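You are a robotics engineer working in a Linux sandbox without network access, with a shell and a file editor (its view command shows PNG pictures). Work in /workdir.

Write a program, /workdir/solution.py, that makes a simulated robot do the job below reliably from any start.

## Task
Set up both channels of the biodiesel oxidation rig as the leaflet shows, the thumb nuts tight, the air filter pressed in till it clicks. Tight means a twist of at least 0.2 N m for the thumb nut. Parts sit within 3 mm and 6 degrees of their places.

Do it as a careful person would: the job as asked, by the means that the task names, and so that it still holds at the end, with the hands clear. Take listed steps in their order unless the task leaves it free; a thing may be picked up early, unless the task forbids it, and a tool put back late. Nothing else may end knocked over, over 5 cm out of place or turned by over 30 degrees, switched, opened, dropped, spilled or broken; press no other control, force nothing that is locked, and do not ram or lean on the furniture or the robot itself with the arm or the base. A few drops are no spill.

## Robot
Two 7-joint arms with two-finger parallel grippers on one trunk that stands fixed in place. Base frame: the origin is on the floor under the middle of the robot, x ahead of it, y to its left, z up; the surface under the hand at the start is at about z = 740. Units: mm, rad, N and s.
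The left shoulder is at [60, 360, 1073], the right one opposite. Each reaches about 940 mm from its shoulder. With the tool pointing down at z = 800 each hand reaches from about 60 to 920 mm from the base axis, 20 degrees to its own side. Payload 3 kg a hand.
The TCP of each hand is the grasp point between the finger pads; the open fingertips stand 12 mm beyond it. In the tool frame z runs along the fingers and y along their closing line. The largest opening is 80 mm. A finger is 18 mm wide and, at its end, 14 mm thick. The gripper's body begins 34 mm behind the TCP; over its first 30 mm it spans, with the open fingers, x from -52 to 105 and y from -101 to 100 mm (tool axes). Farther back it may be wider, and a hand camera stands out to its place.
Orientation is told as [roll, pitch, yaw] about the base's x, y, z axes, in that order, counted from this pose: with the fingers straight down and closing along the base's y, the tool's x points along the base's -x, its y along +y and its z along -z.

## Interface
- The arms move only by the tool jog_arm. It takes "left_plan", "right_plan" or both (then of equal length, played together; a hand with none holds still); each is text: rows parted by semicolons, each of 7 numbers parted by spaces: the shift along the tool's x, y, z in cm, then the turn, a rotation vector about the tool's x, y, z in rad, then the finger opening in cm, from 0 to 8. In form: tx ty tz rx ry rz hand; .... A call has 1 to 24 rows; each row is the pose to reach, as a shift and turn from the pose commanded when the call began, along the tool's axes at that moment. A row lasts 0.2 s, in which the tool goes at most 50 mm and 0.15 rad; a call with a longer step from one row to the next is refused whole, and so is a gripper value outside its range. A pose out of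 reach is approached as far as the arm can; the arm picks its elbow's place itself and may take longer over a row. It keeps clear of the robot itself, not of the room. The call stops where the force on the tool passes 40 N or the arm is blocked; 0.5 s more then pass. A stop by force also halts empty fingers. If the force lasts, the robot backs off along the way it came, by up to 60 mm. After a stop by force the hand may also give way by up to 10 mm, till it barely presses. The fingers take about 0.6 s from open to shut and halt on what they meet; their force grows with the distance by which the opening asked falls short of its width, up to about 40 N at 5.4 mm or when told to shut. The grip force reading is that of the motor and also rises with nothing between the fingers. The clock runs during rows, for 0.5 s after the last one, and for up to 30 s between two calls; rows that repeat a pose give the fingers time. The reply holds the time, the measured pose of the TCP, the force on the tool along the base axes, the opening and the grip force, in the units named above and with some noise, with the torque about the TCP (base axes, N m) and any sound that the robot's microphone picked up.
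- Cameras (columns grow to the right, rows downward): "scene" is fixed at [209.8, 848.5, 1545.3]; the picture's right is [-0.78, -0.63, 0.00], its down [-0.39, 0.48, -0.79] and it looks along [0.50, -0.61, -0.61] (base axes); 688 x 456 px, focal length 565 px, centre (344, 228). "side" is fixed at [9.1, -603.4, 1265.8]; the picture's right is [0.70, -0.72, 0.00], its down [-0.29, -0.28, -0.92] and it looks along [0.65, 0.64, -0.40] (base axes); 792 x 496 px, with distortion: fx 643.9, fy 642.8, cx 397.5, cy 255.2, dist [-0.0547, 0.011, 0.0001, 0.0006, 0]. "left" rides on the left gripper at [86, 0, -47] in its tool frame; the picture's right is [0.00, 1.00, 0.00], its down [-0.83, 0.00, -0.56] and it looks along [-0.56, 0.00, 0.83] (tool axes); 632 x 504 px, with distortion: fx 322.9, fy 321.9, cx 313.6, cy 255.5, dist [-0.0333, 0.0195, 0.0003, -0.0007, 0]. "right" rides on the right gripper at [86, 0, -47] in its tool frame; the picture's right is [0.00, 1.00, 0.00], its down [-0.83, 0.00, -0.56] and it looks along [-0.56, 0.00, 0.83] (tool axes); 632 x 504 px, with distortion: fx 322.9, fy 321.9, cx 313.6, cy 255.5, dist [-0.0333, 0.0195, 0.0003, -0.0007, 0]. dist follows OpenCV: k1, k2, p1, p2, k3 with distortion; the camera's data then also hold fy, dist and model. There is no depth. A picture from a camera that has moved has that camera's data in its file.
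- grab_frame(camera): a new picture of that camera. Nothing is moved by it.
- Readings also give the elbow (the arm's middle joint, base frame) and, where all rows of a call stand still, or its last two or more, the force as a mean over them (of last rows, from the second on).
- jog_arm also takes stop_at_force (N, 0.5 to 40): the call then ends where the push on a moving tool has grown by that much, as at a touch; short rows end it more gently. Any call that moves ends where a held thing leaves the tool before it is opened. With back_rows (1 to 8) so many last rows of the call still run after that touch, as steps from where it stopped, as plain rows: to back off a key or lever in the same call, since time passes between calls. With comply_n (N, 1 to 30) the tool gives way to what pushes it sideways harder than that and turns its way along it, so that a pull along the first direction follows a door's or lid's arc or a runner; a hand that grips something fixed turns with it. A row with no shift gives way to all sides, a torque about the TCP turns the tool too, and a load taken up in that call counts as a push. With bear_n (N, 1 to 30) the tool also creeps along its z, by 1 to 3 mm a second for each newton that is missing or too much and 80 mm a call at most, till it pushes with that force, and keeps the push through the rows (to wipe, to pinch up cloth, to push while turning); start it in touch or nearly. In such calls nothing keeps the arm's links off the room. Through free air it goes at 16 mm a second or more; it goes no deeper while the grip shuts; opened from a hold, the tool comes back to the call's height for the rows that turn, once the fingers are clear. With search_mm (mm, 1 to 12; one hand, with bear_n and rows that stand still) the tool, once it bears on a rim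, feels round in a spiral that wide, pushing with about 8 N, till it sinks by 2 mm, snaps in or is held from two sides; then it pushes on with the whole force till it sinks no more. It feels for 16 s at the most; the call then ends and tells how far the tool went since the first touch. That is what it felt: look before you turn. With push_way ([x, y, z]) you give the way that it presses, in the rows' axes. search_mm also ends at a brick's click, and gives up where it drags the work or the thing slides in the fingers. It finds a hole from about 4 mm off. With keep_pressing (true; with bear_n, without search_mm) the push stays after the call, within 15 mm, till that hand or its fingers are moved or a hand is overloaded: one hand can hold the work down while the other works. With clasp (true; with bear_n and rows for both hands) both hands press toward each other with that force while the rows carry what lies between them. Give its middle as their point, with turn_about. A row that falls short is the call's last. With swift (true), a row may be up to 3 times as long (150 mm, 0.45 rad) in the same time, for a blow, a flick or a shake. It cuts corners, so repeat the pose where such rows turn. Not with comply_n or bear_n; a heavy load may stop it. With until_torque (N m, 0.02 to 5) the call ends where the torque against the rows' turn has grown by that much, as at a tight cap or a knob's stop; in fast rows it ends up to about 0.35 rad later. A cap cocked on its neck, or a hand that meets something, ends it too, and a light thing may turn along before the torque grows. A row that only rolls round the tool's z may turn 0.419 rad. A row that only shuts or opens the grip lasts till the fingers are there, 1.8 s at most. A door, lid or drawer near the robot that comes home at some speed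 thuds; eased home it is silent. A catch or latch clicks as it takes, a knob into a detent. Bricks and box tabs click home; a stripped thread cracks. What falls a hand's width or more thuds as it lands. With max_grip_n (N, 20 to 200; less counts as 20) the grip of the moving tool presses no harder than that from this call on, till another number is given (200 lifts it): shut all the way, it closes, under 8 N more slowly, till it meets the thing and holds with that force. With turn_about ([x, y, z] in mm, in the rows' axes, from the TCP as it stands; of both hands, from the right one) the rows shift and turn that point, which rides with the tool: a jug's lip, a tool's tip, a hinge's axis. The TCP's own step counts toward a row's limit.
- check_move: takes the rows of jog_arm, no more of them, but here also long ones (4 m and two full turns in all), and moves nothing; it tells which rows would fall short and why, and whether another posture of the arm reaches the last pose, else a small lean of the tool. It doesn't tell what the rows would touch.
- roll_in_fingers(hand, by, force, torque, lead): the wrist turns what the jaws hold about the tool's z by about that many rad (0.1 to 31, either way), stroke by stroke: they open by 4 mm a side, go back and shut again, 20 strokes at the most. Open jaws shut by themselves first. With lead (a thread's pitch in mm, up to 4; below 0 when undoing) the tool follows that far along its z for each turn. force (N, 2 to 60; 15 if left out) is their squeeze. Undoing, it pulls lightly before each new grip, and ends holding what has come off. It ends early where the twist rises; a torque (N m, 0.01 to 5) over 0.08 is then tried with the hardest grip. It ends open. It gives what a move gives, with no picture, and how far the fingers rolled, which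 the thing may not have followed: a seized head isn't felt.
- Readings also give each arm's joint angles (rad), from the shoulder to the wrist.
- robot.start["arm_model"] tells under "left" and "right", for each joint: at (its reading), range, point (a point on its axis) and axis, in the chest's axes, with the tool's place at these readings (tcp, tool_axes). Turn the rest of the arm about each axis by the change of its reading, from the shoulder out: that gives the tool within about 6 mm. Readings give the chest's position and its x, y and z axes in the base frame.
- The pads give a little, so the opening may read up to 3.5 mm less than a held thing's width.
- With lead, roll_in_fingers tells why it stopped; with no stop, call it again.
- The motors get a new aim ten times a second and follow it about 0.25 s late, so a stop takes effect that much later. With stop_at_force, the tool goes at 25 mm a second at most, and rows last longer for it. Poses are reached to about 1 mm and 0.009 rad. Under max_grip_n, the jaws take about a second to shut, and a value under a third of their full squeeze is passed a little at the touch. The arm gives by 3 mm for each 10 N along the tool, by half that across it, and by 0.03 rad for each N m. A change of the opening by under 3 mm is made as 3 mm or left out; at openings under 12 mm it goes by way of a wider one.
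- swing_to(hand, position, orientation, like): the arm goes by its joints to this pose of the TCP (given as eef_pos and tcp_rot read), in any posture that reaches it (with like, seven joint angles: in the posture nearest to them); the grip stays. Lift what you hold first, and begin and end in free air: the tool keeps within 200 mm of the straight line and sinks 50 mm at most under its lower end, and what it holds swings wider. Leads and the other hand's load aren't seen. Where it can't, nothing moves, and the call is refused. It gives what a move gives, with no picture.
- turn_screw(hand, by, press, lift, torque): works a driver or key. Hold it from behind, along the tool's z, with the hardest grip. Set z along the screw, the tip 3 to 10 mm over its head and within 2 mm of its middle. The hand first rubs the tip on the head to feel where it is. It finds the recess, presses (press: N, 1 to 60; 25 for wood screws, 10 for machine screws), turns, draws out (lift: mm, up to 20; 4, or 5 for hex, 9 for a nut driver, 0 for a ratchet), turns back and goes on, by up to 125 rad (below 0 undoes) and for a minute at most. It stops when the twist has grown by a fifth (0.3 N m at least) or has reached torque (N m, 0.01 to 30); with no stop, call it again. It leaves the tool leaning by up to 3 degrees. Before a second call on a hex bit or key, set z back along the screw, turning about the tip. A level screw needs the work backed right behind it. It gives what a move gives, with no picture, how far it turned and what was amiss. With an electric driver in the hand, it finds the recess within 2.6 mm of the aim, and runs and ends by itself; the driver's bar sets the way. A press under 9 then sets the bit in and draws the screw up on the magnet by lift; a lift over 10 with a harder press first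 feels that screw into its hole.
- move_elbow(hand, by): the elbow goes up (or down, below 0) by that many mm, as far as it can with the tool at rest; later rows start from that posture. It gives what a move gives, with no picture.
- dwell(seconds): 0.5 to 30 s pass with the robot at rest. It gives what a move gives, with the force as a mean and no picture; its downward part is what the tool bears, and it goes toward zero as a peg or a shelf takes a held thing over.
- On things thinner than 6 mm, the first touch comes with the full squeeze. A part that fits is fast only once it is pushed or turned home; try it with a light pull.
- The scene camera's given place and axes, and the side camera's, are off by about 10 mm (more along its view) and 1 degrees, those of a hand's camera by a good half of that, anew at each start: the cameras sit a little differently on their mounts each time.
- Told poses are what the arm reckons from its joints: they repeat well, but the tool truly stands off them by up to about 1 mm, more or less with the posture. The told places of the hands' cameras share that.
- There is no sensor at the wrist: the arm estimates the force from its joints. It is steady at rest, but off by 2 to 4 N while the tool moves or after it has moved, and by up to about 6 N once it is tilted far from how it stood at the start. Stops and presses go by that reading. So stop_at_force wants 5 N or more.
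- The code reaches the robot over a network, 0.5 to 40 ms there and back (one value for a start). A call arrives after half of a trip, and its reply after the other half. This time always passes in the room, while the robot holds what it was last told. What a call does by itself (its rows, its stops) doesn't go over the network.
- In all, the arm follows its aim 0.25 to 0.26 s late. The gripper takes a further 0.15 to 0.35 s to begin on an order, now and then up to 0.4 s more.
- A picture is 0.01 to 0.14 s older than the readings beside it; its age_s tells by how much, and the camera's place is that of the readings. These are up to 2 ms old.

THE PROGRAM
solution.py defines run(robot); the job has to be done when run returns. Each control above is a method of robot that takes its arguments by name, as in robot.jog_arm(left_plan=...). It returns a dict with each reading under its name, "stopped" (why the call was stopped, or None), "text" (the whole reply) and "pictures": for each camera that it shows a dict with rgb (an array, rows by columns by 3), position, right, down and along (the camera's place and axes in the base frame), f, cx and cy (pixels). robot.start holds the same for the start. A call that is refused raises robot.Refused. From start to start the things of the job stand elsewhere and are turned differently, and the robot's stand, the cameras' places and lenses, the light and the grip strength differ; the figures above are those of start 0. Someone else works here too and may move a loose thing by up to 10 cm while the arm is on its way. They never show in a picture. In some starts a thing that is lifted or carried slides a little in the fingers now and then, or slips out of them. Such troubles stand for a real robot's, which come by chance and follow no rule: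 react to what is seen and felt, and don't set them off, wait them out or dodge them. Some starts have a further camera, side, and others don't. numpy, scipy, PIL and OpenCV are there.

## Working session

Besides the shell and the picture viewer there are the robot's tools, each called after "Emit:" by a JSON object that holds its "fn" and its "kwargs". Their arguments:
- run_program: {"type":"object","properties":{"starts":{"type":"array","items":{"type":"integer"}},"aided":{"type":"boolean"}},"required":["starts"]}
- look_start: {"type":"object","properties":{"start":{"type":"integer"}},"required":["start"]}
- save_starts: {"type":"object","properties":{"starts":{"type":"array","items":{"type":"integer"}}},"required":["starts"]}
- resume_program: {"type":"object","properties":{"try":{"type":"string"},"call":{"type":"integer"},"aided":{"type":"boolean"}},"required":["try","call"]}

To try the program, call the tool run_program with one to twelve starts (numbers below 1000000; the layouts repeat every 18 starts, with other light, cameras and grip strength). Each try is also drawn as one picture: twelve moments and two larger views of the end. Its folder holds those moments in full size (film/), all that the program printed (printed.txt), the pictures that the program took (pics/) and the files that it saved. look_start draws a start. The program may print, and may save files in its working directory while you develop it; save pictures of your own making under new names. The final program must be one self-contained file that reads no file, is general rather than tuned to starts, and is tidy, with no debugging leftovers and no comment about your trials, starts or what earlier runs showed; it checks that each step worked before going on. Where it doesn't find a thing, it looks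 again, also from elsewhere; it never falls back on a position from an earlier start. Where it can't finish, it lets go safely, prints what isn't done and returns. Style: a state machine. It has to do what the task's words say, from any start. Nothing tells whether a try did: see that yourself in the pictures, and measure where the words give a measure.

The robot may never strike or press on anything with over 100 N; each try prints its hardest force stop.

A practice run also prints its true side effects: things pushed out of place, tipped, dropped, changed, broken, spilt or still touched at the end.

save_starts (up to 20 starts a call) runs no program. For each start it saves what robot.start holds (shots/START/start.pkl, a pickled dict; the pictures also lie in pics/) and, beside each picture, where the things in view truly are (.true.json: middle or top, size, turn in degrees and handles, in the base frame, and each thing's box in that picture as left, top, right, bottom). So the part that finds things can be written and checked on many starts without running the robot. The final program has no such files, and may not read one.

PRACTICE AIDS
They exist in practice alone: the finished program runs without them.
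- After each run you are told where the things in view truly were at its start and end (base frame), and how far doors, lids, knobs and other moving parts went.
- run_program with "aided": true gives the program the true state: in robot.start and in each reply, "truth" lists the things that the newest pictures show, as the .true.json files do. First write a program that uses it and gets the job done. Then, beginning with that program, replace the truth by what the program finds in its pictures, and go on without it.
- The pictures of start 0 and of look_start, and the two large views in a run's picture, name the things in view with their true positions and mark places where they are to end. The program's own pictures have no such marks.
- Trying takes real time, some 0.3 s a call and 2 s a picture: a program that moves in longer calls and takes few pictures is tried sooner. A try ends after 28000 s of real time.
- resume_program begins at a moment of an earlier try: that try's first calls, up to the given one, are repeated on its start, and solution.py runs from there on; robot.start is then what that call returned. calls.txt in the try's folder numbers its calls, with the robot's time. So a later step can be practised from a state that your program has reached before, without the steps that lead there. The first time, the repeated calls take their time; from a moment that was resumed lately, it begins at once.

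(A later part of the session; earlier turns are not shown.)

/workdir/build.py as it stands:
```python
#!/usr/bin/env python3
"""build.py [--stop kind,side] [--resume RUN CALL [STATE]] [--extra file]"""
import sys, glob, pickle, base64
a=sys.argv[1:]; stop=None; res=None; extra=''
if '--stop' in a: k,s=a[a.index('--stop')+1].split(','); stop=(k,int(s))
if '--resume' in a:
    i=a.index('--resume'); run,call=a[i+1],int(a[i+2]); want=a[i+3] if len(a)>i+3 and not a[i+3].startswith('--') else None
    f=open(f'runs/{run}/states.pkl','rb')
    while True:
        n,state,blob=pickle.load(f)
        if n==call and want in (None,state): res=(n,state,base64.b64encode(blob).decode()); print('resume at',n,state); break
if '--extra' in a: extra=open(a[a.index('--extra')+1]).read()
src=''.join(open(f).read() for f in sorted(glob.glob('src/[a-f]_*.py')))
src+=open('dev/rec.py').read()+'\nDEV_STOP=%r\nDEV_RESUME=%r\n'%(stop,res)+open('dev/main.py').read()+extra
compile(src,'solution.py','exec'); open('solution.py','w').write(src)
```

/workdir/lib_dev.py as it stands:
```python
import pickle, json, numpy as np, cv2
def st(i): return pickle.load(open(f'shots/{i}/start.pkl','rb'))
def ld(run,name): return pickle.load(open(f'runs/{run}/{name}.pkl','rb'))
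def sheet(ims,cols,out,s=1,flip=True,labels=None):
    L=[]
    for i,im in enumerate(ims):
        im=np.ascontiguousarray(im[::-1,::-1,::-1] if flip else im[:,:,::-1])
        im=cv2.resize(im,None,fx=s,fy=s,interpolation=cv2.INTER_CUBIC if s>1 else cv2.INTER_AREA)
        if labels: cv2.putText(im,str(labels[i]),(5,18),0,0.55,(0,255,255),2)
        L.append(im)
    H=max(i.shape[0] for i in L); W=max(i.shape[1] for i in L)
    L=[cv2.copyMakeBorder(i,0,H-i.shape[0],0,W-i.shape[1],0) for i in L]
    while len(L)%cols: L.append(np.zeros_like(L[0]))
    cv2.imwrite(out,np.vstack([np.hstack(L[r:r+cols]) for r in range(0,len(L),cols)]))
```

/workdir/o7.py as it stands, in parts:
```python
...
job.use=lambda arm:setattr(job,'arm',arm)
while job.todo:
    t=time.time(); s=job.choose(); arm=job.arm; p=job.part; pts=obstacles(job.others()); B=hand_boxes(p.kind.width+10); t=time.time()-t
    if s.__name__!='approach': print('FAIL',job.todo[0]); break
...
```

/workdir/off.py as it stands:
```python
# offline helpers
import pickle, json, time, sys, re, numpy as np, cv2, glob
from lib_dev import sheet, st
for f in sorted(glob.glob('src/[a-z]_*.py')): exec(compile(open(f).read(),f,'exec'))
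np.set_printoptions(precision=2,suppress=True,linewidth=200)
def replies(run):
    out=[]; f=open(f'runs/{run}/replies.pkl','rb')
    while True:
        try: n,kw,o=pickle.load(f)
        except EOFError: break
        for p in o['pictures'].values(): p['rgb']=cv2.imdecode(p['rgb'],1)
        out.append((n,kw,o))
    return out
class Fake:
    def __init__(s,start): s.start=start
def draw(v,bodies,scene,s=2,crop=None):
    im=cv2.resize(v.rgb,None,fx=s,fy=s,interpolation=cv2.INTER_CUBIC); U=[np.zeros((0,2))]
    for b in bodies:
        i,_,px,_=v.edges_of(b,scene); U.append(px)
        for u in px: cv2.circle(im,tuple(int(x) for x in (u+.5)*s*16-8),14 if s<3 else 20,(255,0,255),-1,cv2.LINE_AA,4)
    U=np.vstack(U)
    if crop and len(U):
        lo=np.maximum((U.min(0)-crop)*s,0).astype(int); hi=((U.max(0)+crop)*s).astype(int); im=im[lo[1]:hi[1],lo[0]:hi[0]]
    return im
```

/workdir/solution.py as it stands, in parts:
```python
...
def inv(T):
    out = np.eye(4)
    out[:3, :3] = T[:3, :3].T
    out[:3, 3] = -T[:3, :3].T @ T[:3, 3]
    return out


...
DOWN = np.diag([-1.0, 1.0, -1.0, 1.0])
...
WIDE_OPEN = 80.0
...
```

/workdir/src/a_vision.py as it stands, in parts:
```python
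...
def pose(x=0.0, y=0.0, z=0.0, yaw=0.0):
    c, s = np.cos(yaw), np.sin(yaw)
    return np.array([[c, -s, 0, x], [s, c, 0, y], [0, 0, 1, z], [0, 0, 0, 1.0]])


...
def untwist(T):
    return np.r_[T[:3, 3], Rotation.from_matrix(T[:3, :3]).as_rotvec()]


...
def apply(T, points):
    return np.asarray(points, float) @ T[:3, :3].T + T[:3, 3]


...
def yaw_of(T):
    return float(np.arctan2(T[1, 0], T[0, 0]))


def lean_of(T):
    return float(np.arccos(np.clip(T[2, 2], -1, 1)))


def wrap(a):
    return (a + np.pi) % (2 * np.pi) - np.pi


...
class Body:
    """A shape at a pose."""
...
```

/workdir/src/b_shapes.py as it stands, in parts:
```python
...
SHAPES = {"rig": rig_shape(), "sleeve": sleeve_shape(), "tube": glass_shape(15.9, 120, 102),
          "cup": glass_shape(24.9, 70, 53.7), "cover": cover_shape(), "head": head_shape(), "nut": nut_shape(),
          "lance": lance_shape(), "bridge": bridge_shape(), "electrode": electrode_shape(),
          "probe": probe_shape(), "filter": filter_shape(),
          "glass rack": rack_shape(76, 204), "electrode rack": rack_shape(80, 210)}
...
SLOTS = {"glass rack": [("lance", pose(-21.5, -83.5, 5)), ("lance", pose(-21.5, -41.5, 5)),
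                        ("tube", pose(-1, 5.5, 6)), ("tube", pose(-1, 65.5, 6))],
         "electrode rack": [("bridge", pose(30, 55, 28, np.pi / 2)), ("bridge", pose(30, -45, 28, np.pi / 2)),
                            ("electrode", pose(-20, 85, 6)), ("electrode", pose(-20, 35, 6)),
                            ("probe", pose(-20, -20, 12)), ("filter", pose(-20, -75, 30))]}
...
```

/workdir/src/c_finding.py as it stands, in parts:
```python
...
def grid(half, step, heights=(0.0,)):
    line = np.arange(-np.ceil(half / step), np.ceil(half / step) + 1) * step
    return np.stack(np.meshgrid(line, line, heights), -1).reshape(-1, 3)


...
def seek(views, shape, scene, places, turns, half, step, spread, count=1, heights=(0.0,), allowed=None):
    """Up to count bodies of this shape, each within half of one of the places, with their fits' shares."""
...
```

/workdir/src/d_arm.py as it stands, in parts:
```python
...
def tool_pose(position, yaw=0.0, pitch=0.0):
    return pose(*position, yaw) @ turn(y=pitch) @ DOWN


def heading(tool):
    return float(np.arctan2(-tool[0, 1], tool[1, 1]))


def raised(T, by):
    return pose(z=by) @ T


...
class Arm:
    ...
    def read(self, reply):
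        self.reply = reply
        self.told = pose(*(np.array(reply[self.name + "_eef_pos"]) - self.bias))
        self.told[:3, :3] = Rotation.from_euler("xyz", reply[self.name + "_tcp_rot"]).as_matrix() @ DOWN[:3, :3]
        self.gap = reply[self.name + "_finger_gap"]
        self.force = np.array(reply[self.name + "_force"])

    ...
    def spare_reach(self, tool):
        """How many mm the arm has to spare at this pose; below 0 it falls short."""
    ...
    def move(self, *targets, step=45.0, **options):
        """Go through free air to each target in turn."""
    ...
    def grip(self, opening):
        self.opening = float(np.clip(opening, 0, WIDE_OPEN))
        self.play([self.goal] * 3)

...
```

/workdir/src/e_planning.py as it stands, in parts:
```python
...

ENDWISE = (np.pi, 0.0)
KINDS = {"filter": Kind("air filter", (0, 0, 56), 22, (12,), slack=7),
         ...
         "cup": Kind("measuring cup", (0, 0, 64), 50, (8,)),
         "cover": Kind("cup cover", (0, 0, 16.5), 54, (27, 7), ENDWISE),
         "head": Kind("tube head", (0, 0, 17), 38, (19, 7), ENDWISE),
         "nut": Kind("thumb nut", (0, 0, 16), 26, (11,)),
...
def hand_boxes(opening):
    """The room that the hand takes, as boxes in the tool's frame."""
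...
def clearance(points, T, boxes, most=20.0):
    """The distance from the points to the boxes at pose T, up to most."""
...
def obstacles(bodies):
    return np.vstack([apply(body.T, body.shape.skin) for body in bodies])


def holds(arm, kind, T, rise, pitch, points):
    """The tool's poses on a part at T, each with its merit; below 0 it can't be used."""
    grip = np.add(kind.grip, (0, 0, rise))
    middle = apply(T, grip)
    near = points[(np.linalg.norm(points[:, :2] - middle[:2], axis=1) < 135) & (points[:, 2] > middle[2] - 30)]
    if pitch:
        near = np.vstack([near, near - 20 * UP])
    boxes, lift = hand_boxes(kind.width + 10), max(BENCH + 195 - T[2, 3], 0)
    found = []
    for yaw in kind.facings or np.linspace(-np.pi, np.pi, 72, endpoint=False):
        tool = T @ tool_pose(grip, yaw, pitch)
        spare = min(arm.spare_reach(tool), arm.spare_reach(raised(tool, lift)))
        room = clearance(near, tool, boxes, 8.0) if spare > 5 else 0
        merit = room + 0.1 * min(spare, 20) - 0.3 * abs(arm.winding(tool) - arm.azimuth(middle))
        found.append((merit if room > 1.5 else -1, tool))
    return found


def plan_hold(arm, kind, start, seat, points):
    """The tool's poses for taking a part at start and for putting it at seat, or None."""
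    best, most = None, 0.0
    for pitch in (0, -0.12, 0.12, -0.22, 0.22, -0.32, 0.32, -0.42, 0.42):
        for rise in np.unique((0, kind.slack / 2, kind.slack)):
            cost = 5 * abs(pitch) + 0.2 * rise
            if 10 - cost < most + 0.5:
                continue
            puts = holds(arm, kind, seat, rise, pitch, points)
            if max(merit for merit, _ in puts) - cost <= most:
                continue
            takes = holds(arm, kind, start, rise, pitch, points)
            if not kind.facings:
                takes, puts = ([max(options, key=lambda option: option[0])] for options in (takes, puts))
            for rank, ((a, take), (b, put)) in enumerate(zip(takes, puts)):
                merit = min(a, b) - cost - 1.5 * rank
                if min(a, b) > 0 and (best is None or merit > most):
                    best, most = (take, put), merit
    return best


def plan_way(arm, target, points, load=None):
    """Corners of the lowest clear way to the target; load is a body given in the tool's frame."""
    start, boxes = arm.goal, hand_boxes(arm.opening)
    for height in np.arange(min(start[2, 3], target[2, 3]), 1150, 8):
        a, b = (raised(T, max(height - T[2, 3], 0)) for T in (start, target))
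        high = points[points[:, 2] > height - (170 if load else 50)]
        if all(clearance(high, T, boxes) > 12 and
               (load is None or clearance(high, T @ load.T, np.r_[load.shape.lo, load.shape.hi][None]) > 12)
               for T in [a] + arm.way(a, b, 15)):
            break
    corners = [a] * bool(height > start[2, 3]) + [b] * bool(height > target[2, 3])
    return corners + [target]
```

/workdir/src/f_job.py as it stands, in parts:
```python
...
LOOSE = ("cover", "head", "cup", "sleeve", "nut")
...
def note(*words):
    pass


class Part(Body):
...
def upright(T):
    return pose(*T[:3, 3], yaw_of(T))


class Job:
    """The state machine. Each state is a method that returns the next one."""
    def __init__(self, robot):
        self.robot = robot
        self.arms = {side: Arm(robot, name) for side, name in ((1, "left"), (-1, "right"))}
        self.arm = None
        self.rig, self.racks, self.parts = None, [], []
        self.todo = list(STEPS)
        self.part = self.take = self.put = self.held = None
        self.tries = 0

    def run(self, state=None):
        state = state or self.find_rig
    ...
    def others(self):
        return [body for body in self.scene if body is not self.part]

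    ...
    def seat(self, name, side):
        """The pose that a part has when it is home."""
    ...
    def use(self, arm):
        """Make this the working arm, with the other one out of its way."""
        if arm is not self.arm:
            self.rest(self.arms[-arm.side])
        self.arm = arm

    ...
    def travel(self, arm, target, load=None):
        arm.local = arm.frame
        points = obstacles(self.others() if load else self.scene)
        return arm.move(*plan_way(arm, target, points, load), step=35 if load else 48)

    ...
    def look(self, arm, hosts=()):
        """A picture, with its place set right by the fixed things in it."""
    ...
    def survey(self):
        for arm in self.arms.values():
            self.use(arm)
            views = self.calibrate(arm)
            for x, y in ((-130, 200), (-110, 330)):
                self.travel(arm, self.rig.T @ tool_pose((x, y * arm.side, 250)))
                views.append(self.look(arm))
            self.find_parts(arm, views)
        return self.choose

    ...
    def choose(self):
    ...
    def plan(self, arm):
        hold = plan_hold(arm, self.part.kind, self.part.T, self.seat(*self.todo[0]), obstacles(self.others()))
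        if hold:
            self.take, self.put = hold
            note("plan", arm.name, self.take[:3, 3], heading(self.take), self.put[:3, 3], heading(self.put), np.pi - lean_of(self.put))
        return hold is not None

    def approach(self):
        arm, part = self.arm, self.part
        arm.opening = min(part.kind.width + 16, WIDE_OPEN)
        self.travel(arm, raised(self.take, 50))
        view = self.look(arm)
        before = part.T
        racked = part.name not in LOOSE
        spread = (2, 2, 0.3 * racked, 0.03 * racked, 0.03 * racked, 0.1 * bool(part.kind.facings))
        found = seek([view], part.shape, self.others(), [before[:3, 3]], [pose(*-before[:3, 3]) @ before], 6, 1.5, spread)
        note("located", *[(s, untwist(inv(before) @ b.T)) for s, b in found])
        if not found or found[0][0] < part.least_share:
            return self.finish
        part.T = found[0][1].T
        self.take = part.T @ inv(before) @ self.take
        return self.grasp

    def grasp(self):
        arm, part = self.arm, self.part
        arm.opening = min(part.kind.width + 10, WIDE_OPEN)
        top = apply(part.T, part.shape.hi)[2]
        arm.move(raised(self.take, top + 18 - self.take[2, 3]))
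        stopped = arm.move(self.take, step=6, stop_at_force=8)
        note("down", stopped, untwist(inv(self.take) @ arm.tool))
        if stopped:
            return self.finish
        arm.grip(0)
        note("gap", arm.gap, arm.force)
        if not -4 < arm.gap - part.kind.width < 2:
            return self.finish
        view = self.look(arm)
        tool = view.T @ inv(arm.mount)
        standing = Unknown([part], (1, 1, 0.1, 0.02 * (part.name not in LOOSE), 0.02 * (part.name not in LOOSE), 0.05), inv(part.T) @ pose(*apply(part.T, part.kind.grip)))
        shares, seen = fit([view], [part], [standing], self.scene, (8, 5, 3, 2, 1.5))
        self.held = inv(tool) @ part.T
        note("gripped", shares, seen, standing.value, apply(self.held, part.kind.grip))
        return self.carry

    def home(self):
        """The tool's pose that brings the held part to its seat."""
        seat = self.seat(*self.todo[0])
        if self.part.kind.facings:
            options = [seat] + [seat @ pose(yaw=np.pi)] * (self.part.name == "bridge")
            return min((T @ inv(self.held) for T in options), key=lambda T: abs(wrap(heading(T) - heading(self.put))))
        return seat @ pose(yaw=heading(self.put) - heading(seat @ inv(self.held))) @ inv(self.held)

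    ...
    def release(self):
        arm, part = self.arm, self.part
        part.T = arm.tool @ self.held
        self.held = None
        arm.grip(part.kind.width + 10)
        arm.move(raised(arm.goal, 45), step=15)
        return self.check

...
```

```bash
cd /workdir && cat > o8.py <<'E'
exec(open('o7.py').read().split('job.use=')[0])
arm=job.arms[-1]; job.part=[p for p in job.parts if p.name=='filter'][0]; pts=obstacles(job.others()); seat=job.seat('filter',0); B=hand_boxes(32)
for rise in (4,6,8):
  for pitch in (-.08,-.12,-.16,-.2,-.24,-.3,.08,.12,.16,.2,.24,.3):
    R=[]
    for yaw in np.radians(np.arange(-180,180,2)):
        T=seat@tool_pose((0,0,56+rise),yaw,pitch); sp=arm.spare_reach(T)
        if sp>0: R.append((round(clearance(pts,T,B),1),round(np.degrees(yaw)),round(sp),round(arm.spare_reach(raised(T,110)))))
    R.sort(reverse=True); print(rise,pitch,[tuple(map(float,r)) for r in R[:3]])
E
python3 o8.py
```

```text
4 -0.08 []
4 -0.12 [(2.1, 72.0, 0.0, -3.0), (1.8, 70.0, 1.0, -3.0), (0.0, 68.0, 1.0, -2.0)]
4 -0.16 [(2.0, 84.0, 1.0, -3.0), (1.8, 82.0, 2.0, -2.0), (1.6, 80.0, 2.0, -1.0)]
4 -0.2 [(0.6, 90.0, 1.0, -2.0), (0.5, 92.0, 0.0, -3.0), (0.5, 88.0, 3.0, 0.0)]
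4 -0.24 [(0.0, 96.0, 0.0, -3.0), (0.0, 94.0, 2.0, -1.0), (0.0, 92.0, 3.0, 1.0)]
4 -0.3 [(0.0, 100.0, 0.0, -2.0), (0.0, 98.0, 2.0, 0.0), (0.0, 96.0, 4.0, 2.0)]
4 0.08 []
4 0.12 [(0.0, 178.0, 3.0, -1.0), (0.0, 176.0, 2.0, -1.0), (0.0, 174.0, 2.0, -2.0)]
4 0.16 [(0.0, 178.0, 9.0, 6.0), (0.0, 176.0, 8.0, 6.0), (0.0, 174.0, 8.0, 5.0)]
4 0.2 [(0.0, 178.0, 15.0, 13.0), (0.0, 176.0, 14.0, 12.0), (0.0, 174.0, 14.0, 11.0)]
4 0.24 [(0.0, 178.0, 21.0, 20.0), (0.0, 176.0, 20.0, 19.0), (0.0, 174.0, 19.0, 18.0)]
4 0.3 [(0.0, 178.0, 29.0, 29.0), (0.0, 176.0, 28.0, 28.0), (0.0, 174.0, 27.0, 27.0)]
6 -0.08 []
6 -0.12 [(2.4, 72.0, 0.0, -4.0), (1.9, 70.0, 1.0, -3.0), (0.0, 68.0, 1.0, -3.0)]
6 -0.16 [(2.3, 84.0, 1.0, -3.0), (2.1, 82.0, 2.0, -2.0), (1.9, 80.0, 2.0, -1.0)]
6 -0.2 [(1.0, 90.0, 1.0, -2.0), (0.9, 92.0, 0.0, -3.0), (0.9, 88.0, 3.0, -1.0)]
6 -0.24 [(0.0, 96.0, 0.0, -3.0), (0.0, 94.0, 2.0, -1.0), (0.0, 92.0, 3.0, 0.0)]
6 -0.3 [(0.0, 100.0, 0.0, -2.0), (0.0, 98.0, 2.0, 0.0), (0.0, 96.0, 4.0, 2.0)]
6 0.08 []
6 0.12 [(0.0, 178.0, 3.0, -1.0), (0.0, 176.0, 2.0, -1.0), (0.0, 174.0, 2.0, -2.0)]
6 0.16 [(0.0, 178.0, 9.0, 6.0), (0.0, 176.0, 8.0, 5.0), (0.0, 174.0, 8.0, 5.0)]
6 0.2 [(0.0, 178.0, 15.0, 13.0), (0.0, 176.0, 14.0, 12.0), (0.0, 174.0, 14.0, 11.0)]
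6 0.24 [(0.0, 178.0, 21.0, 19.0), (0.0, 176.0, 20.0, 19.0), (0.0, 174.0, 19.0, 18.0)]
6 0.3 [(0.0, 178.0, 30.0, 29.0), (0.0, 176.0, 29.0, 28.0), (0.0, 174.0, 27.0, 27.0)]
8 -0.08 []
8 -0.12 [(2.6, 72.0, 0.0, -4.0), (1.9, 70.0, 1.0, -3.0), (0.0, 68.0, 1.0, -3.0)]
8 -0.16 [(2.6, 84.0, 1.0, -3.0), (2.5, 82.0, 2.0, -2.0), (2.3, 80.0, 3.0, -1.0)]
8 -0.2 [(1.4, 90.0, 2.0, -2.0), (1.3, 92.0, 0.0, -3.0), (1.3, 88.0, 3.0, -1.0)]
8 -0.24 [(0.0, 96.0, 0.0, -3.0), (0.0, 94.0, 2.0, -1.0), (0.0, 92.0, 3.0, 0.0)]
8 -0.3 [(0.0, 100.0, 0.0, -3.0), (0.0, 98.0, 2.0, -1.0), (0.0, 96.0, 4.0, 1.0)]
8 0.08 []
8 0.12 [(0.0, 178.0, 3.0, -1.0), (0.0, 176.0, 2.0, -2.0), (0.0, 174.0, 2.0, -2.0)]
8 0.16 [(0.0, 178.0, 9.0, 6.0), (0.0, 176.0, 9.0, 5.0), (0.0, 174.0, 8.0, 5.0)]
8 0.2 [(0.0, 178.0, 15.0, 13.0), (0.0, 176.0, 15.0, 12.0), (0.0, 174.0, 14.0, 11.0)]
8 0.24 [(0.0, 178.0, 21.0, 19.0), (0.0, 176.0, 20.0, 18.0), (0.0, 174.0, 19.0, 17.0)]
8 0.3 [(0.0, 178.0, 30.0, 29.0), (0.0, 176.0, 29.0, 28.0), (0.0, 174.0, 28.0, 27.0)]
```

```bash
cd /workdir && cat > dev/x1.py <<'E'


_plan, _carry = Job.plan, Job.carry
def plan(self, arm):
    if self.todo[0][0] == "filter":
        self.take = self.put = self.part.T @ tool_pose((0, 0, 56)); return True
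    return _plan(self, arm)
def carry(self):
    arm = self.arm
    if self.todo[0][0] in ("filter", "probe"):
        at = arm.goal
        arm.move(raised(at, 55), step=15); arm.look(); note("PULLED", self.held.tolist())
        if self.todo[0][0] == "filter":
            arm.move(raised(at, 30), step=15); note(arm.move(at, step=3, stop_at_force=8), (arm.tool - at)[:3, 3])
            arm.grip(34); arm.move(raised(at, 50)); self.held = None; self.part.T = at @ inv(tool_pose((0, 0, 56))); self.todo.pop(0)
            return self.choose
    return _carry(self)
Job.plan, Job.carry = plan, carry
E
sed -i 's/^while job.todo:/job.todo.pop(0)\nwhile job.todo:/' o7.py; python3 o7.py; python3 build.py --extra dev/x1.py
```

```text
('probe', 0) right take yaw   30 clr 8.5 sp 101 | put yaw   -0 clr 12.5 sp  56 pitch 0.00 rise 0.0 way [(960, 96), (960, 51), (863, 58)] t 0.1 0.2
('sleeve', -1) right take yaw   15 clr 20.0 sp 154 | put yaw   60 clr 1.6 sp  45 pitch 0.00 rise 1.0 way [(969, 149), (969, 39), (868, 47)] t 2.0 0.2
('sleeve', 1) left take yaw  -95 clr 11.7 sp 181 | put yaw  -60 clr 1.6 sp  87 pitch 0.00 rise 1.0 way [(969, 175), (969, 82), (868, 90)] t 2.6 0.1
('tube', -1) left take yaw  -60 clr 9.4 sp  92 | put yaw  -45 clr 8.0 sp  54 pitch 0.00 rise 0.0 way [(1018, 74), (1018, 37), (931, 51)] t 0.3 0.1
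('tube', 1) left take yaw   30 clr 9.1 sp  90 | put yaw  -45 clr 8.0 sp  90 pitch 0.00 rise 0.0 way [(1018, 72), (1018, 72), (931, 87)] t 0.0 0.1
('cup', 1) left take yaw    5 clr 20.0 sp 251 | put yaw  -55 clr 10.0 sp 114 pitch 0.00 rise 0.0 way [(972, 243), (972, 105), (879, 114)] t 0.0 0.5
('cup', -1) right take yaw    5 clr 20.0 sp 268 | put yaw   55 clr 10.0 sp  80 pitch 0.00 rise 0.0 way [(972, 260), (972, 72), (879, 80)] t 0.0 0.5
('cover', -1) right take yaw  -71 clr 20.0 sp 243 | put yaw  -90 clr 7.1 sp  80 pitch 0.00 rise 0.0 way [(924, 252), (924, 78), (914, 79)] t 0.0 0.4
('cover', 1) left take yaw   85 clr 20.0 sp 271 | put yaw   90 clr 7.1 sp 114 pitch 0.00 rise 0.0 way [(924, 281), (924, 112), (914, 113)] t 0.0 0.4
FAIL ('head', 1)
```

```bash
cd /workdir && python3 - <<'E'
s=open('/workdir/src/e_planning.py').read()
s=s.replace("def holds(arm, kind, T, rise, pitch, points):","def holds(arm, kind, T, rise, pitch, opening, points):")
s=s.replace("hand_boxes(kind.width + 10), max","hand_boxes(opening), max")
s=s.replace("np.linspace(-np.pi, np.pi, 72, endpoint=False)","np.linspace(-np.pi, np.pi, 144, endpoint=False)")
s=s.replace("holds(arm, kind, seat, rise, pitch, points)","holds(arm, kind, seat, rise, pitch, kind.width + LET_GO, points)")
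s=s.replace("holds(arm, kind, start, rise, pitch, points)","holds(arm, kind, start, rise, pitch, kind.width + TAKE, points)")
s=s.replace("if 10 - cost < most + 0.5:","if 10 - cost < most + 0.5 or (pitch and best and abs(pitch) > best_pitch + 0.15) or (pitch and most > 4 and not best_pitch):")
s=s.replace("best, most = None, 0.0","best, most, best_pitch = None, -9.0, 0.0")
s=s.replace("best, most = (take, put), merit","best, most, best_pitch = (take, put), merit, abs(pitch)")
s=s.replace("            if max(merit for merit, _ in puts) - cost <= most:","            if max(merit for merit, _ in puts) <= max(most + cost, 0):")
s=s.replace("ENDWISE = (np.pi, 0.0)","TAKE, LET_GO = 10.0, 5.0    # how much wider than a part the fingers stand\nENDWISE = (np.pi, 0.0)")
open('/workdir/src/e_planning.py','w').write(s)
s=open('/workdir/src/f_job.py').read()
s=s.replace("arm.opening = min(part.kind.width + 10, WIDE_OPEN)","arm.opening = min(part.kind.width + TAKE, WIDE_OPEN)").replace("arm.grip(part.kind.width + 10)","arm.grip(part.kind.width + LET_GO)")
open('/workdir/src/f_job.py','w').write(s)
E
sed -i 's/B=hand_boxes(p.kind.width+10)/B=hand_boxes(p.kind.width+5)/' o7.py; python3 o7.py
```

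```text
('probe', 0) right take yaw   30 clr 10.0 sp 101 | put yaw    2 clr 9.1 sp  56 pitch 0.00 rise 0.0 way [(960, 96), (960, 51), (863, 58)] t 0.2 0.2
('sleeve', -1) right take yaw   15 clr 20.0 sp 154 | put yaw   62 clr 3.0 sp  45 pitch 0.00 rise 1.0 way [(969, 149), (969, 39), (868, 47)] t 0.7 0.2
('sleeve', 1) left take yaw  -95 clr 11.7 sp 181 | put yaw  -63 clr 3.0 sp  87 pitch 0.00 rise 1.0 way [(969, 175), (969, 82), (868, 90)] t 0.7 0.1
('tube', -1) left take yaw  -60 clr 9.4 sp  92 | put yaw  -45 clr 8.0 sp  54 pitch 0.00 rise 0.0 way [(1018, 74), (1018, 37), (931, 51)] t 0.5 0.1
('tube', 1) left take yaw   30 clr 9.1 sp  90 | put yaw  -45 clr 8.0 sp  90 pitch 0.00 rise 0.0 way [(1018, 72), (1018, 72), (931, 87)] t 0.1 0.1
('cup', 1) left take yaw    5 clr 20.0 sp 251 | put yaw  -52 clr 9.0 sp 114 pitch 0.00 rise 0.0 way [(972, 243), (972, 105), (879, 114)] t 0.1 0.4
('cup', -1) right take yaw    5 clr 20.0 sp 268 | put yaw   52 clr 9.0 sp  80 pitch 0.00 rise 0.0 way [(972, 260), (972, 72), (879, 80)] t 0.1 0.5
('cover', -1) right take yaw  -71 clr 20.0 sp 243 | put yaw  -90 clr 4.6 sp  80 pitch 0.00 rise 0.0 way [(924, 252), (924, 78), (914, 79)] t 0.0 0.4
('cover', 1) left take yaw   85 clr 20.0 sp 271 | put yaw   90 clr 4.6 sp 114 pitch 0.00 rise 0.0 way [(924, 281), (924, 112), (914, 113)] t 0.0 0.4
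('head', 1) left take yaw  -56 clr 5.6 sp 261 | put yaw  -90 clr 3.6 sp  99 pitch -0.12 rise 0.0 way [(925, 274), (925, 96), (914, 97)] t 0.0 0.3
FAIL ('head', -1)
```

```bash
cd /workdir && python3 - <<'E'
s=open('/workdir/src/e_planning.py').read()
s=s.replace("ENDWISE = (np.pi, 0.0)","ENDWISE = (np.pi, 0.0)\nACROSS = tuple(end + a for end in ENDWISE for a in (0, -0.12, 0.12, -0.24, 0.24))")
s=s.replace("(27, 7), ENDWISE","(27, 7), ACROSS").replace("(19, 7), ENDWISE","(19, 7), ACROSS")
s=s.replace("merit = min(a, b) - cost - 1.5 * rank","merit = min(a, b) - cost - 0.3 * rank")
s=s.replace('''def plan_way(''','''def plan_shift(arm, part, spot, points):
    """For a flat part: the tool's poses for moving it to spot by any grip, and its width there; or None."""
    best, most = None, 3.0
    outline = part.shape.samples[:, :3]
    for yaw in np.arange(-np.pi, np.pi, 0.1):
        if 0.5 < abs(wrap(2 * yaw + np.pi)) / 2 < 0.8:
            continue
        along = (part.shape.hi[0] - part.kind.width / 2) / 2 + 4 if abs(np.sin(yaw)) > 0.8 else 0
        hold = tool_pose((along, 0, part.kind.grip[2]), yaw)
        x, y, _ = apply(inv(hold), outline).T
        y = y[np.abs(x) < 11]
        hold, width = hold @ pose(y=(y.max() + y.min()) / 2), np.ptp(y)
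        take, put = part.T @ hold, spot @ hold
        if width < WIDE_OPEN - 3 and min(arm.spare_reach(take), arm.spare_reach(put)) > 10:
            boxes = hand_boxes(min(width + TAKE, WIDE_OPEN))
            merit = min(clearance(points, T, boxes, 10.0) for T in (take, put)) - 4 * abs(np.sin(2 * yaw))
            if merit > most:
                best, most = (take, put, width), merit
    return best


def plan_way(''')
open('/workdir/src/e_planning.py','w').write(s)
s=open('/workdir/src/f_job.py').read()
s=s.replace('''                    self.use(arm)
                    return self.approach
        return self.finish
''','''                    self.use(arm)
                    return self.approach
        return self.finish
''').replace('''        hold = plan_hold(arm, self.part.kind, self.part.T, self.seat(*self.todo[0]), obstacles(self.others()))
        if hold:
            self.take, self.put = hold
            note("plan", arm.name, self.take[:3, 3], heading(self.take), self.put[:3, 3], heading(self.put), np.pi - lean_of(self.put))
        return hold is not None
''','''        """Choose the hold; a flat part that lies too near to something is first moved to a free spot."""
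        part, seat, points = self.part, self.seat(*self.todo[0]), obstacles(self.others())
        hold = plan_hold(arm, part.kind, part.T, seat, points)
        self.shifting = hold is None
        if hold:
            self.take, self.put, self.width = *hold, part.kind.width
        elif part.name in ("cover", "head"):
            for y in range(230, 380, 30):
                spot = self.rig.T @ pose(-110, y * arm.side, 0, yaw_of(inv(self.rig.T) @ seat))
                if clearance(points, spot, np.r_[part.shape.lo, part.shape.hi][None]) > 15 and plan_hold(arm, part.kind, spot, seat, points):
                    hold = plan_shift(arm, part, spot, points)
                    if hold:
                        self.take, self.put, self.width = hold
                        break
        if hold:
            note("plan", arm.name, self.shifting, self.take[:3, 3], heading(self.take), self.put[:3, 3], heading(self.put), np.pi - lean_of(self.put))
        return hold is not None
''')
s=s.replace("min(part.kind.width + 16, WIDE_OPEN)","min(self.width + 16, WIDE_OPEN)").replace("min(part.kind.width + TAKE, WIDE_OPEN)","min(self.width + TAKE, WIDE_OPEN)")
s=s.replace('''        note("gap", arm.gap, arm.force)
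''','''        note("gap", arm.gap, arm.force)
        if self.shifting:
            return self.shift
''')
s=s.replace('''    def home(self):''','''    def shift(self):
        arm, part = self.arm, self.part
        load = Body(part.shape, inv(self.take) @ part.T)
        arm.move(raised(arm.goal, 12))
        self.travel(arm, raised(self.put, 12), load)
        arm.move(self.put, step=2, stop_at_force=8)
        part.T = upright(self.put @ load.T)
        arm.grip(self.width + TAKE)
        arm.move(raised(arm.goal, 40))
        return self.choose

    def home(self):''')
s=s.replace('''        note("located", *[(s, untwist(inv(before) @ b.T)) for s, b in found])
        if not found or found[0][0] < part.least_share:
            return self.finish
''','''        note("located", *[(s, untwist(inv(before) @ b.T)) for s, b in found])
        if not found or found[0][0] < part.least_share:
            turns = [pose(yaw=a) for a in (np.arange(0, 6.2, 0.2) if part.kind.facings else [0])]
            places = before[:3, 3] + grid(100, 40)
            found = seek([view], part.shape, self.others(), places, turns, 20, 2.5, spread)
            note("relocated", *[(s, untwist(inv(before) @ b.T)) for s, b in found])
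            if not found or found[0][0] < part.least_share:
                return self.finish
            part.T = found[0][1].T
            return self.choose
''')
s=s.replace("        self.tries = 0\n\n    def run","        self.tries, self.width, self.shifting = 0, 0.0, False\n\n    def run")
open('/workdir/src/f_job.py','w').write(s)
E
cat > o7.py <<'E'
from off import *
import ast
def layout(i):
    txt=re.split(r'\n(?=\d+ \[)','\n'+open('layouts.txt').read())[i+1]
    return [(m[0],ast.literal_eval(m[1]),float(m[2])) for m in re.findall(r"\('([a-z ]+)', (\([^)]*\))\) (-?[\d.]+)",txt)]
def mkjob(i):
    d=st(i); job=Job(Fake(d)); job.rig=Body(SHAPES['rig'],pose(725,50,740))
    for n,T in (('glass rack',pose(776,341.5,740)),('electrode rack',pose(777,-245,740))):
        job.racks.append(Body(SHAPES[n],T)); job.parts+=[Part(k,T@s) for k,s in SLOTS[n]]
    for n,p,a in layout(i):
        k=n.split()[-1]
        if k in LOOSE: job.parts.append(Part(k,pose(p[0],p[1],740,np.radians(a) if k in('cover','head') else 0)@pose(-{'cover':11,'head':12.5}.get(k,0))))
    job.parts+=[Part('nut',pose(573,49,740)),Part('nut',pose(628,85,740))]
    job.use=lambda arm:setattr(job,'arm',arm)
    return job
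if __name__=='__main__':
  for i in range(18):
    job=mkjob(i); job.todo.pop(0); out=[]
    while job.todo:
        t=time.time(); s=job.choose(); arm=job.arm; p=job.part; pts=obstacles(job.others()); B=hand_boxes(job.width+5); t=time.time()-t
        if s.__name__!='approach': print(i,'FAIL',job.todo[0],untwist(p.T)); break
        job.held=inv(job.take)@p.T; arm.aim=job.take; arm.opening=p.kind.width; t1=time.time()
        c=clearance(pts,job.take,hand_boxes(job.width+10))
        if job.shifting:
            out.append('shift %s w%.0f clr%.1f'%(job.todo[0],job.width,c)); p.T=job.put@job.held; continue
        if c<5: out.append('%s clr %.1f'%(job.todo[0],c))
        if i==0:
          W=plan_way(arm,raised(job.home(),p.kind.entries[0]+12),pts,Body(p.shape,job.held))
          if len(job.todo)<13: print(job.todo[0],arm.name,'take yaw %4.0f clr %.1f sp %3.0f'%(np.degrees(heading(job.take)),c,arm.spare_reach(job.take)),'| put yaw %4.0f clr %.1f sp %3.0f'%(np.degrees(heading(job.put)),clearance(pts,job.put,B),arm.spare_reach(job.put)),'pitch %.2f'%untwist(pose(yaw=-heading(job.put))@job.put@DOWN)[4],'rise',(apply(inv(p.T),job.take[:3,3])-p.kind.grip)[2].round(1),'way',[(round(w[2,3]),round(arm.spare_reach(w))) for w in W],'t %.1f %.1f'%(t,time.time()-t1))
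        p.T=job.home()@job.held; p.step=job.todo.pop(0)
        if i and p.step==('head',-1): break
    print(i,out)
E
python3 o7.py
```

```text
('cover', -1) right take yaw  -71 clr 20.0 sp 241 | put yaw  -90 clr 4.6 sp  80 pitch 0.00 rise 0.0 way [(924, 250), (924, 78), (914, 79)] t 0.0 0.4
('cover', 1) left take yaw   85 clr 20.0 sp 272 | put yaw   90 clr 4.6 sp 114 pitch 0.00 rise 0.0 way [(924, 281), (924, 112), (914, 113)] t 0.0 0.4
('head', 1) left take yaw  -42 clr 20.0 sp 244 | put yaw  -76 clr 4.0 sp  90 pitch 0.00 rise 0.0 way [(925, 253), (925, 87), (914, 88)] t 0.0 0.3
('head', -1) right take yaw  145 clr 3.9 sp 215 | put yaw  104 clr 3.9 sp  27 pitch 0.32 rise 0.0 way [(925, 231), (925, 25), (914, 25)] t 0.2 0.2
('nut', -1) right take yaw   38 clr 15.4 sp 140 | put yaw   90 clr 5.1 sp  63 pitch 0.00 rise 0.0 way [(916, 149), (920, 61)] t 0.1 0.3
('nut', 1) left take yaw   -7 clr 5.0 sp 165 | put yaw  -90 clr 5.1 sp 102 pitch 0.00 rise 0.0 way [(916, 174), (920, 100)] t 0.3 0.2
('lance', -1) left take yaw   -0 clr 3.3 sp 104 | put yaw   -0 clr 15.8 sp  56 pitch -0.12 rise 0.0 way [(1056, 79), (1056, 33), (1036, 38)] t 0.0 0.1
('lance', 1) left take yaw   -0 clr 20.0 sp  85 | put yaw   -0 clr 15.8 sp  62 pitch 0.00 rise 0.0 way [(1056, 57), (1056, 37), (1036, 43)] t 0.0 0.1
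('electrode', 1) left take yaw  -38 clr 9.7 sp   8 | put yaw  -72 clr 7.0 sp 157 pitch -0.42 rise 2.0 way [(1018, 7), (1018, 145), (965, 154)] t 3.3 0.2
('electrode', -1) right take yaw   12 clr 18.7 sp  93 | put yaw   85 clr 8.0 sp  83 pitch 0.00 rise 0.0 way [(976, 84), (976, 75), (963, 77)] t 0.1 0.2
('bridge', 1) right take yaw   90 clr 7.0 sp  50 | put yaw   90 clr 6.1 sp  18 pitch -0.32 rise 0.0 way [(988, 44), (988, 12), (944, 16)] t 0.0 0.3
('bridge', -1) right take yaw  -90 clr 14.7 sp  55 | put yaw   90 clr 11.5 sp  61 pitch 0.00 rise 0.0 way [(988, 46), (988, 52), (944, 59)] t 0.0 0.5
0 ["('head', -1) clr 3.9", "('lance', -1) clr 3.3"]
1 ["shift ('head', -1) w63 clr20.0"]
2 FAIL ('sleeve', 1) [703. 276. 740.   0.   0.   0.]
2 []
3 ["('head', 1) clr 4.5", "shift ('head', -1) w63 clr8.0"]
4 ["('head', 1) clr 2.7", "('head', -1) clr 2.9"]
5 []
6 []
7 ["('head', 1) clr 4.7", "('head', -1) clr 3.2"]
8 []
9 ["shift ('head', 1) w63 clr20.0"]
10 ["shift ('head', 1) w63 clr20.0", "shift ('head', -1) w63 clr20.0"]
11 []
12 ["('head', 1) clr 2.0", "('head', -1) clr 4.3"]
13 []
14 FAIL ('head', -1) [632.94 -45.07 740.     0.     0.    -1.06]
14 ["('head', 1) clr 4.7"]
15 ["shift ('head', -1) w63 clr20.0"]
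16 ["('sleeve', 1) clr 4.2", "shift ('head', 1) w63 clr11.4"]
17 ["shift ('head', 1) w63 clr20.0", "('head', -1) clr 3.7"]
```

```bash
cd /workdir && ls -la . src dev runs && wc -l src/*.py dev/*.py
```

```text
.:
total 252
drwxr-xr-x  9 agent agent  4096 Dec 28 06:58 .
drwxr-xr-x 22 root  root   4096 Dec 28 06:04 ..
-rw-r--r--  1 agent agent  2109 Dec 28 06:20 ba.py
-rw-r--r--  1 agent agent  1621 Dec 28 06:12 base.py
-rw-r--r--  1 agent agent   929 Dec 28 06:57 build.py
-rw-r--r--  1 agent agent  5029 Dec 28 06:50 cal007.pkl
-rw-r--r--  1 agent agent  1661 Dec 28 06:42 col.py
-rw-r--r--  1 agent agent   176 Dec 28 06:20 corr_L.npy
-rw-r--r--  1 agent agent   176 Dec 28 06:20 corr_R.npy
drwxr-xr-x  2 agent agent  4096 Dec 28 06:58 dev
-rw-r--r--  1 agent agent  3755 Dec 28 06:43 dims.py
-rw-r--r--  1 agent agent 10426 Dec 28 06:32 fit13.pkl
-rw-r--r--  1 agent agent  1231 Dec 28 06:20 geo.py
-rw-r--r--  1 agent agent 26480 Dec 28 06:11 layouts.txt
-rw-r--r--  1 agent agent   820 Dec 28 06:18 lib_dev.py
-rw-r--r--  1 agent agent   691 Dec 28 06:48 o1.py
-rw-r--r--  1 agent agent  1088 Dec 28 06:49 o2.py
-rw-r--r--  1 agent agent   442 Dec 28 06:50 o3.py
-rw-r--r--  1 agent agent  1421 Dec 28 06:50 o4.py
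-rw-r--r--  1 agent agent  1208 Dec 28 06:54 o5.py
-rw-r--r--  1 agent agent   472 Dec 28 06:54 o6.py
-rw-r--r--  1 agent agent  2246 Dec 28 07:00 o7.py
-rw-r--r--  1 agent agent   625 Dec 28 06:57 o8.py
-rw-r--r--  1 agent agent  1079 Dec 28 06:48 off.py
-rw-r--r--  1 agent agent  1286 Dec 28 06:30 ov.py
drwxr-xr-x  2 agent agent  4096 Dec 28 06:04 pics
drwxr-xr-x 13 agent agent  4096 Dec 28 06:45 runs
drwxr-xr-x 20 agent agent  4096 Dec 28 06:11 shots
-rw-r--r--  1 agent agent 64485 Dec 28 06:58 solution.py
drwxr-xr-x  2 agent agent  4096 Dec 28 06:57 src
drwxr-xr-x  3 agent agent  4096 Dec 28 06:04 start0
-rw-r--r--  1 agent agent   417 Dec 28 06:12 t1.py
-rw-r--r--  1 agent agent  1596 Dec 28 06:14 t2.py
-rw-r--r--  1 agent agent   453 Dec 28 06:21 t3.py
-rw-r--r--  1 agent agent  1803 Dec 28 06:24 t4.py
-rw-r--r--  1 agent agent  1142 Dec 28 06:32 t5.py
-rw-r--r--  1 agent agent  2946 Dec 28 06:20 tri.py
drwxr-xr-x  2 agent agent  4096 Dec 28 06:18 v

dev:
total 24
drwxr-xr-x 2 agent agent 4096 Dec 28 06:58 .
drwxr-xr-x 9 agent agent 4096 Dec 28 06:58 ..
-rw-r--r-- 1 agent agent 2607 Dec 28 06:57 main.py
-rw-r--r-- 1 agent agent 1415 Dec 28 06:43 rec.py
-rw-r--r-- 1 agent agent 1023 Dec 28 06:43 survey.py
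-rw-r--r-- 1 agent agent  776 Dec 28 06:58 x1.py

runs:
total 52
drwxr-xr-x 13 agent agent 4096 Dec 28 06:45 .
drwxr-xr-x  9 agent agent 4096 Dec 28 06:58 ..
drwxr-xr-x  4 agent agent 4096 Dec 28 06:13 002_start0
drwxr-xr-x  4 agent agent 4096 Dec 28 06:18 003_start13
drwxr-xr-x  4 agent agent 4096 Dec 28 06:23 004_start13
drwxr-xr-x  4 agent agent 4096 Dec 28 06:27 005_start13
drwxr-xr-x  4 agent agent 4096 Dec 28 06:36 006_start13
drwxr-xr-x  4 agent agent 4096 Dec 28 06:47 007_start0
drwxr-xr-x  4 agent agent 4096 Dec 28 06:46 007_start3
drwxr-xr-x  4 agent agent 4096 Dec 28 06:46 007_start4
drwxr-xr-x  4 agent agent 4096 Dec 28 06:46 007_start6
drwxr-xr-x  4 agent agent 4096 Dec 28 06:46 007_start8
drwxr-xr-x  4 agent agent 4096 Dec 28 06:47 007_start9

src:
total 80
drwxr-xr-x 2 agent agent  4096 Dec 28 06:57 .
drwxr-xr-x 9 agent agent  4096 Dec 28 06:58 ..
-rw-r--r-- 1 agent agent 19643 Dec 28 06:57 a_vision.py
-rw-r--r-- 1 agent agent  7554 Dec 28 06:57 b_shapes.py
-rw-r--r-- 1 agent agent  4521 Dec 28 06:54 c_finding.py
-rw-r--r-- 1 agent agent  6968 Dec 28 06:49 d_arm.py
-rw-r--r-- 1 agent agent  6495 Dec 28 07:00 e_planning.py
-rw-r--r-- 1 agent agent 17588 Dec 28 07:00 f_job.py
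  431 src/a_vision.py
  183 src/b_shapes.py
   96 src/c_finding.py
  166 src/d_arm.py
  127 src/e_planning.py
  384 src/f_job.py
   62 dev/main.py
   29 dev/rec.py
   24 dev/survey.py
   18 dev/x1.py
 1520 total
```

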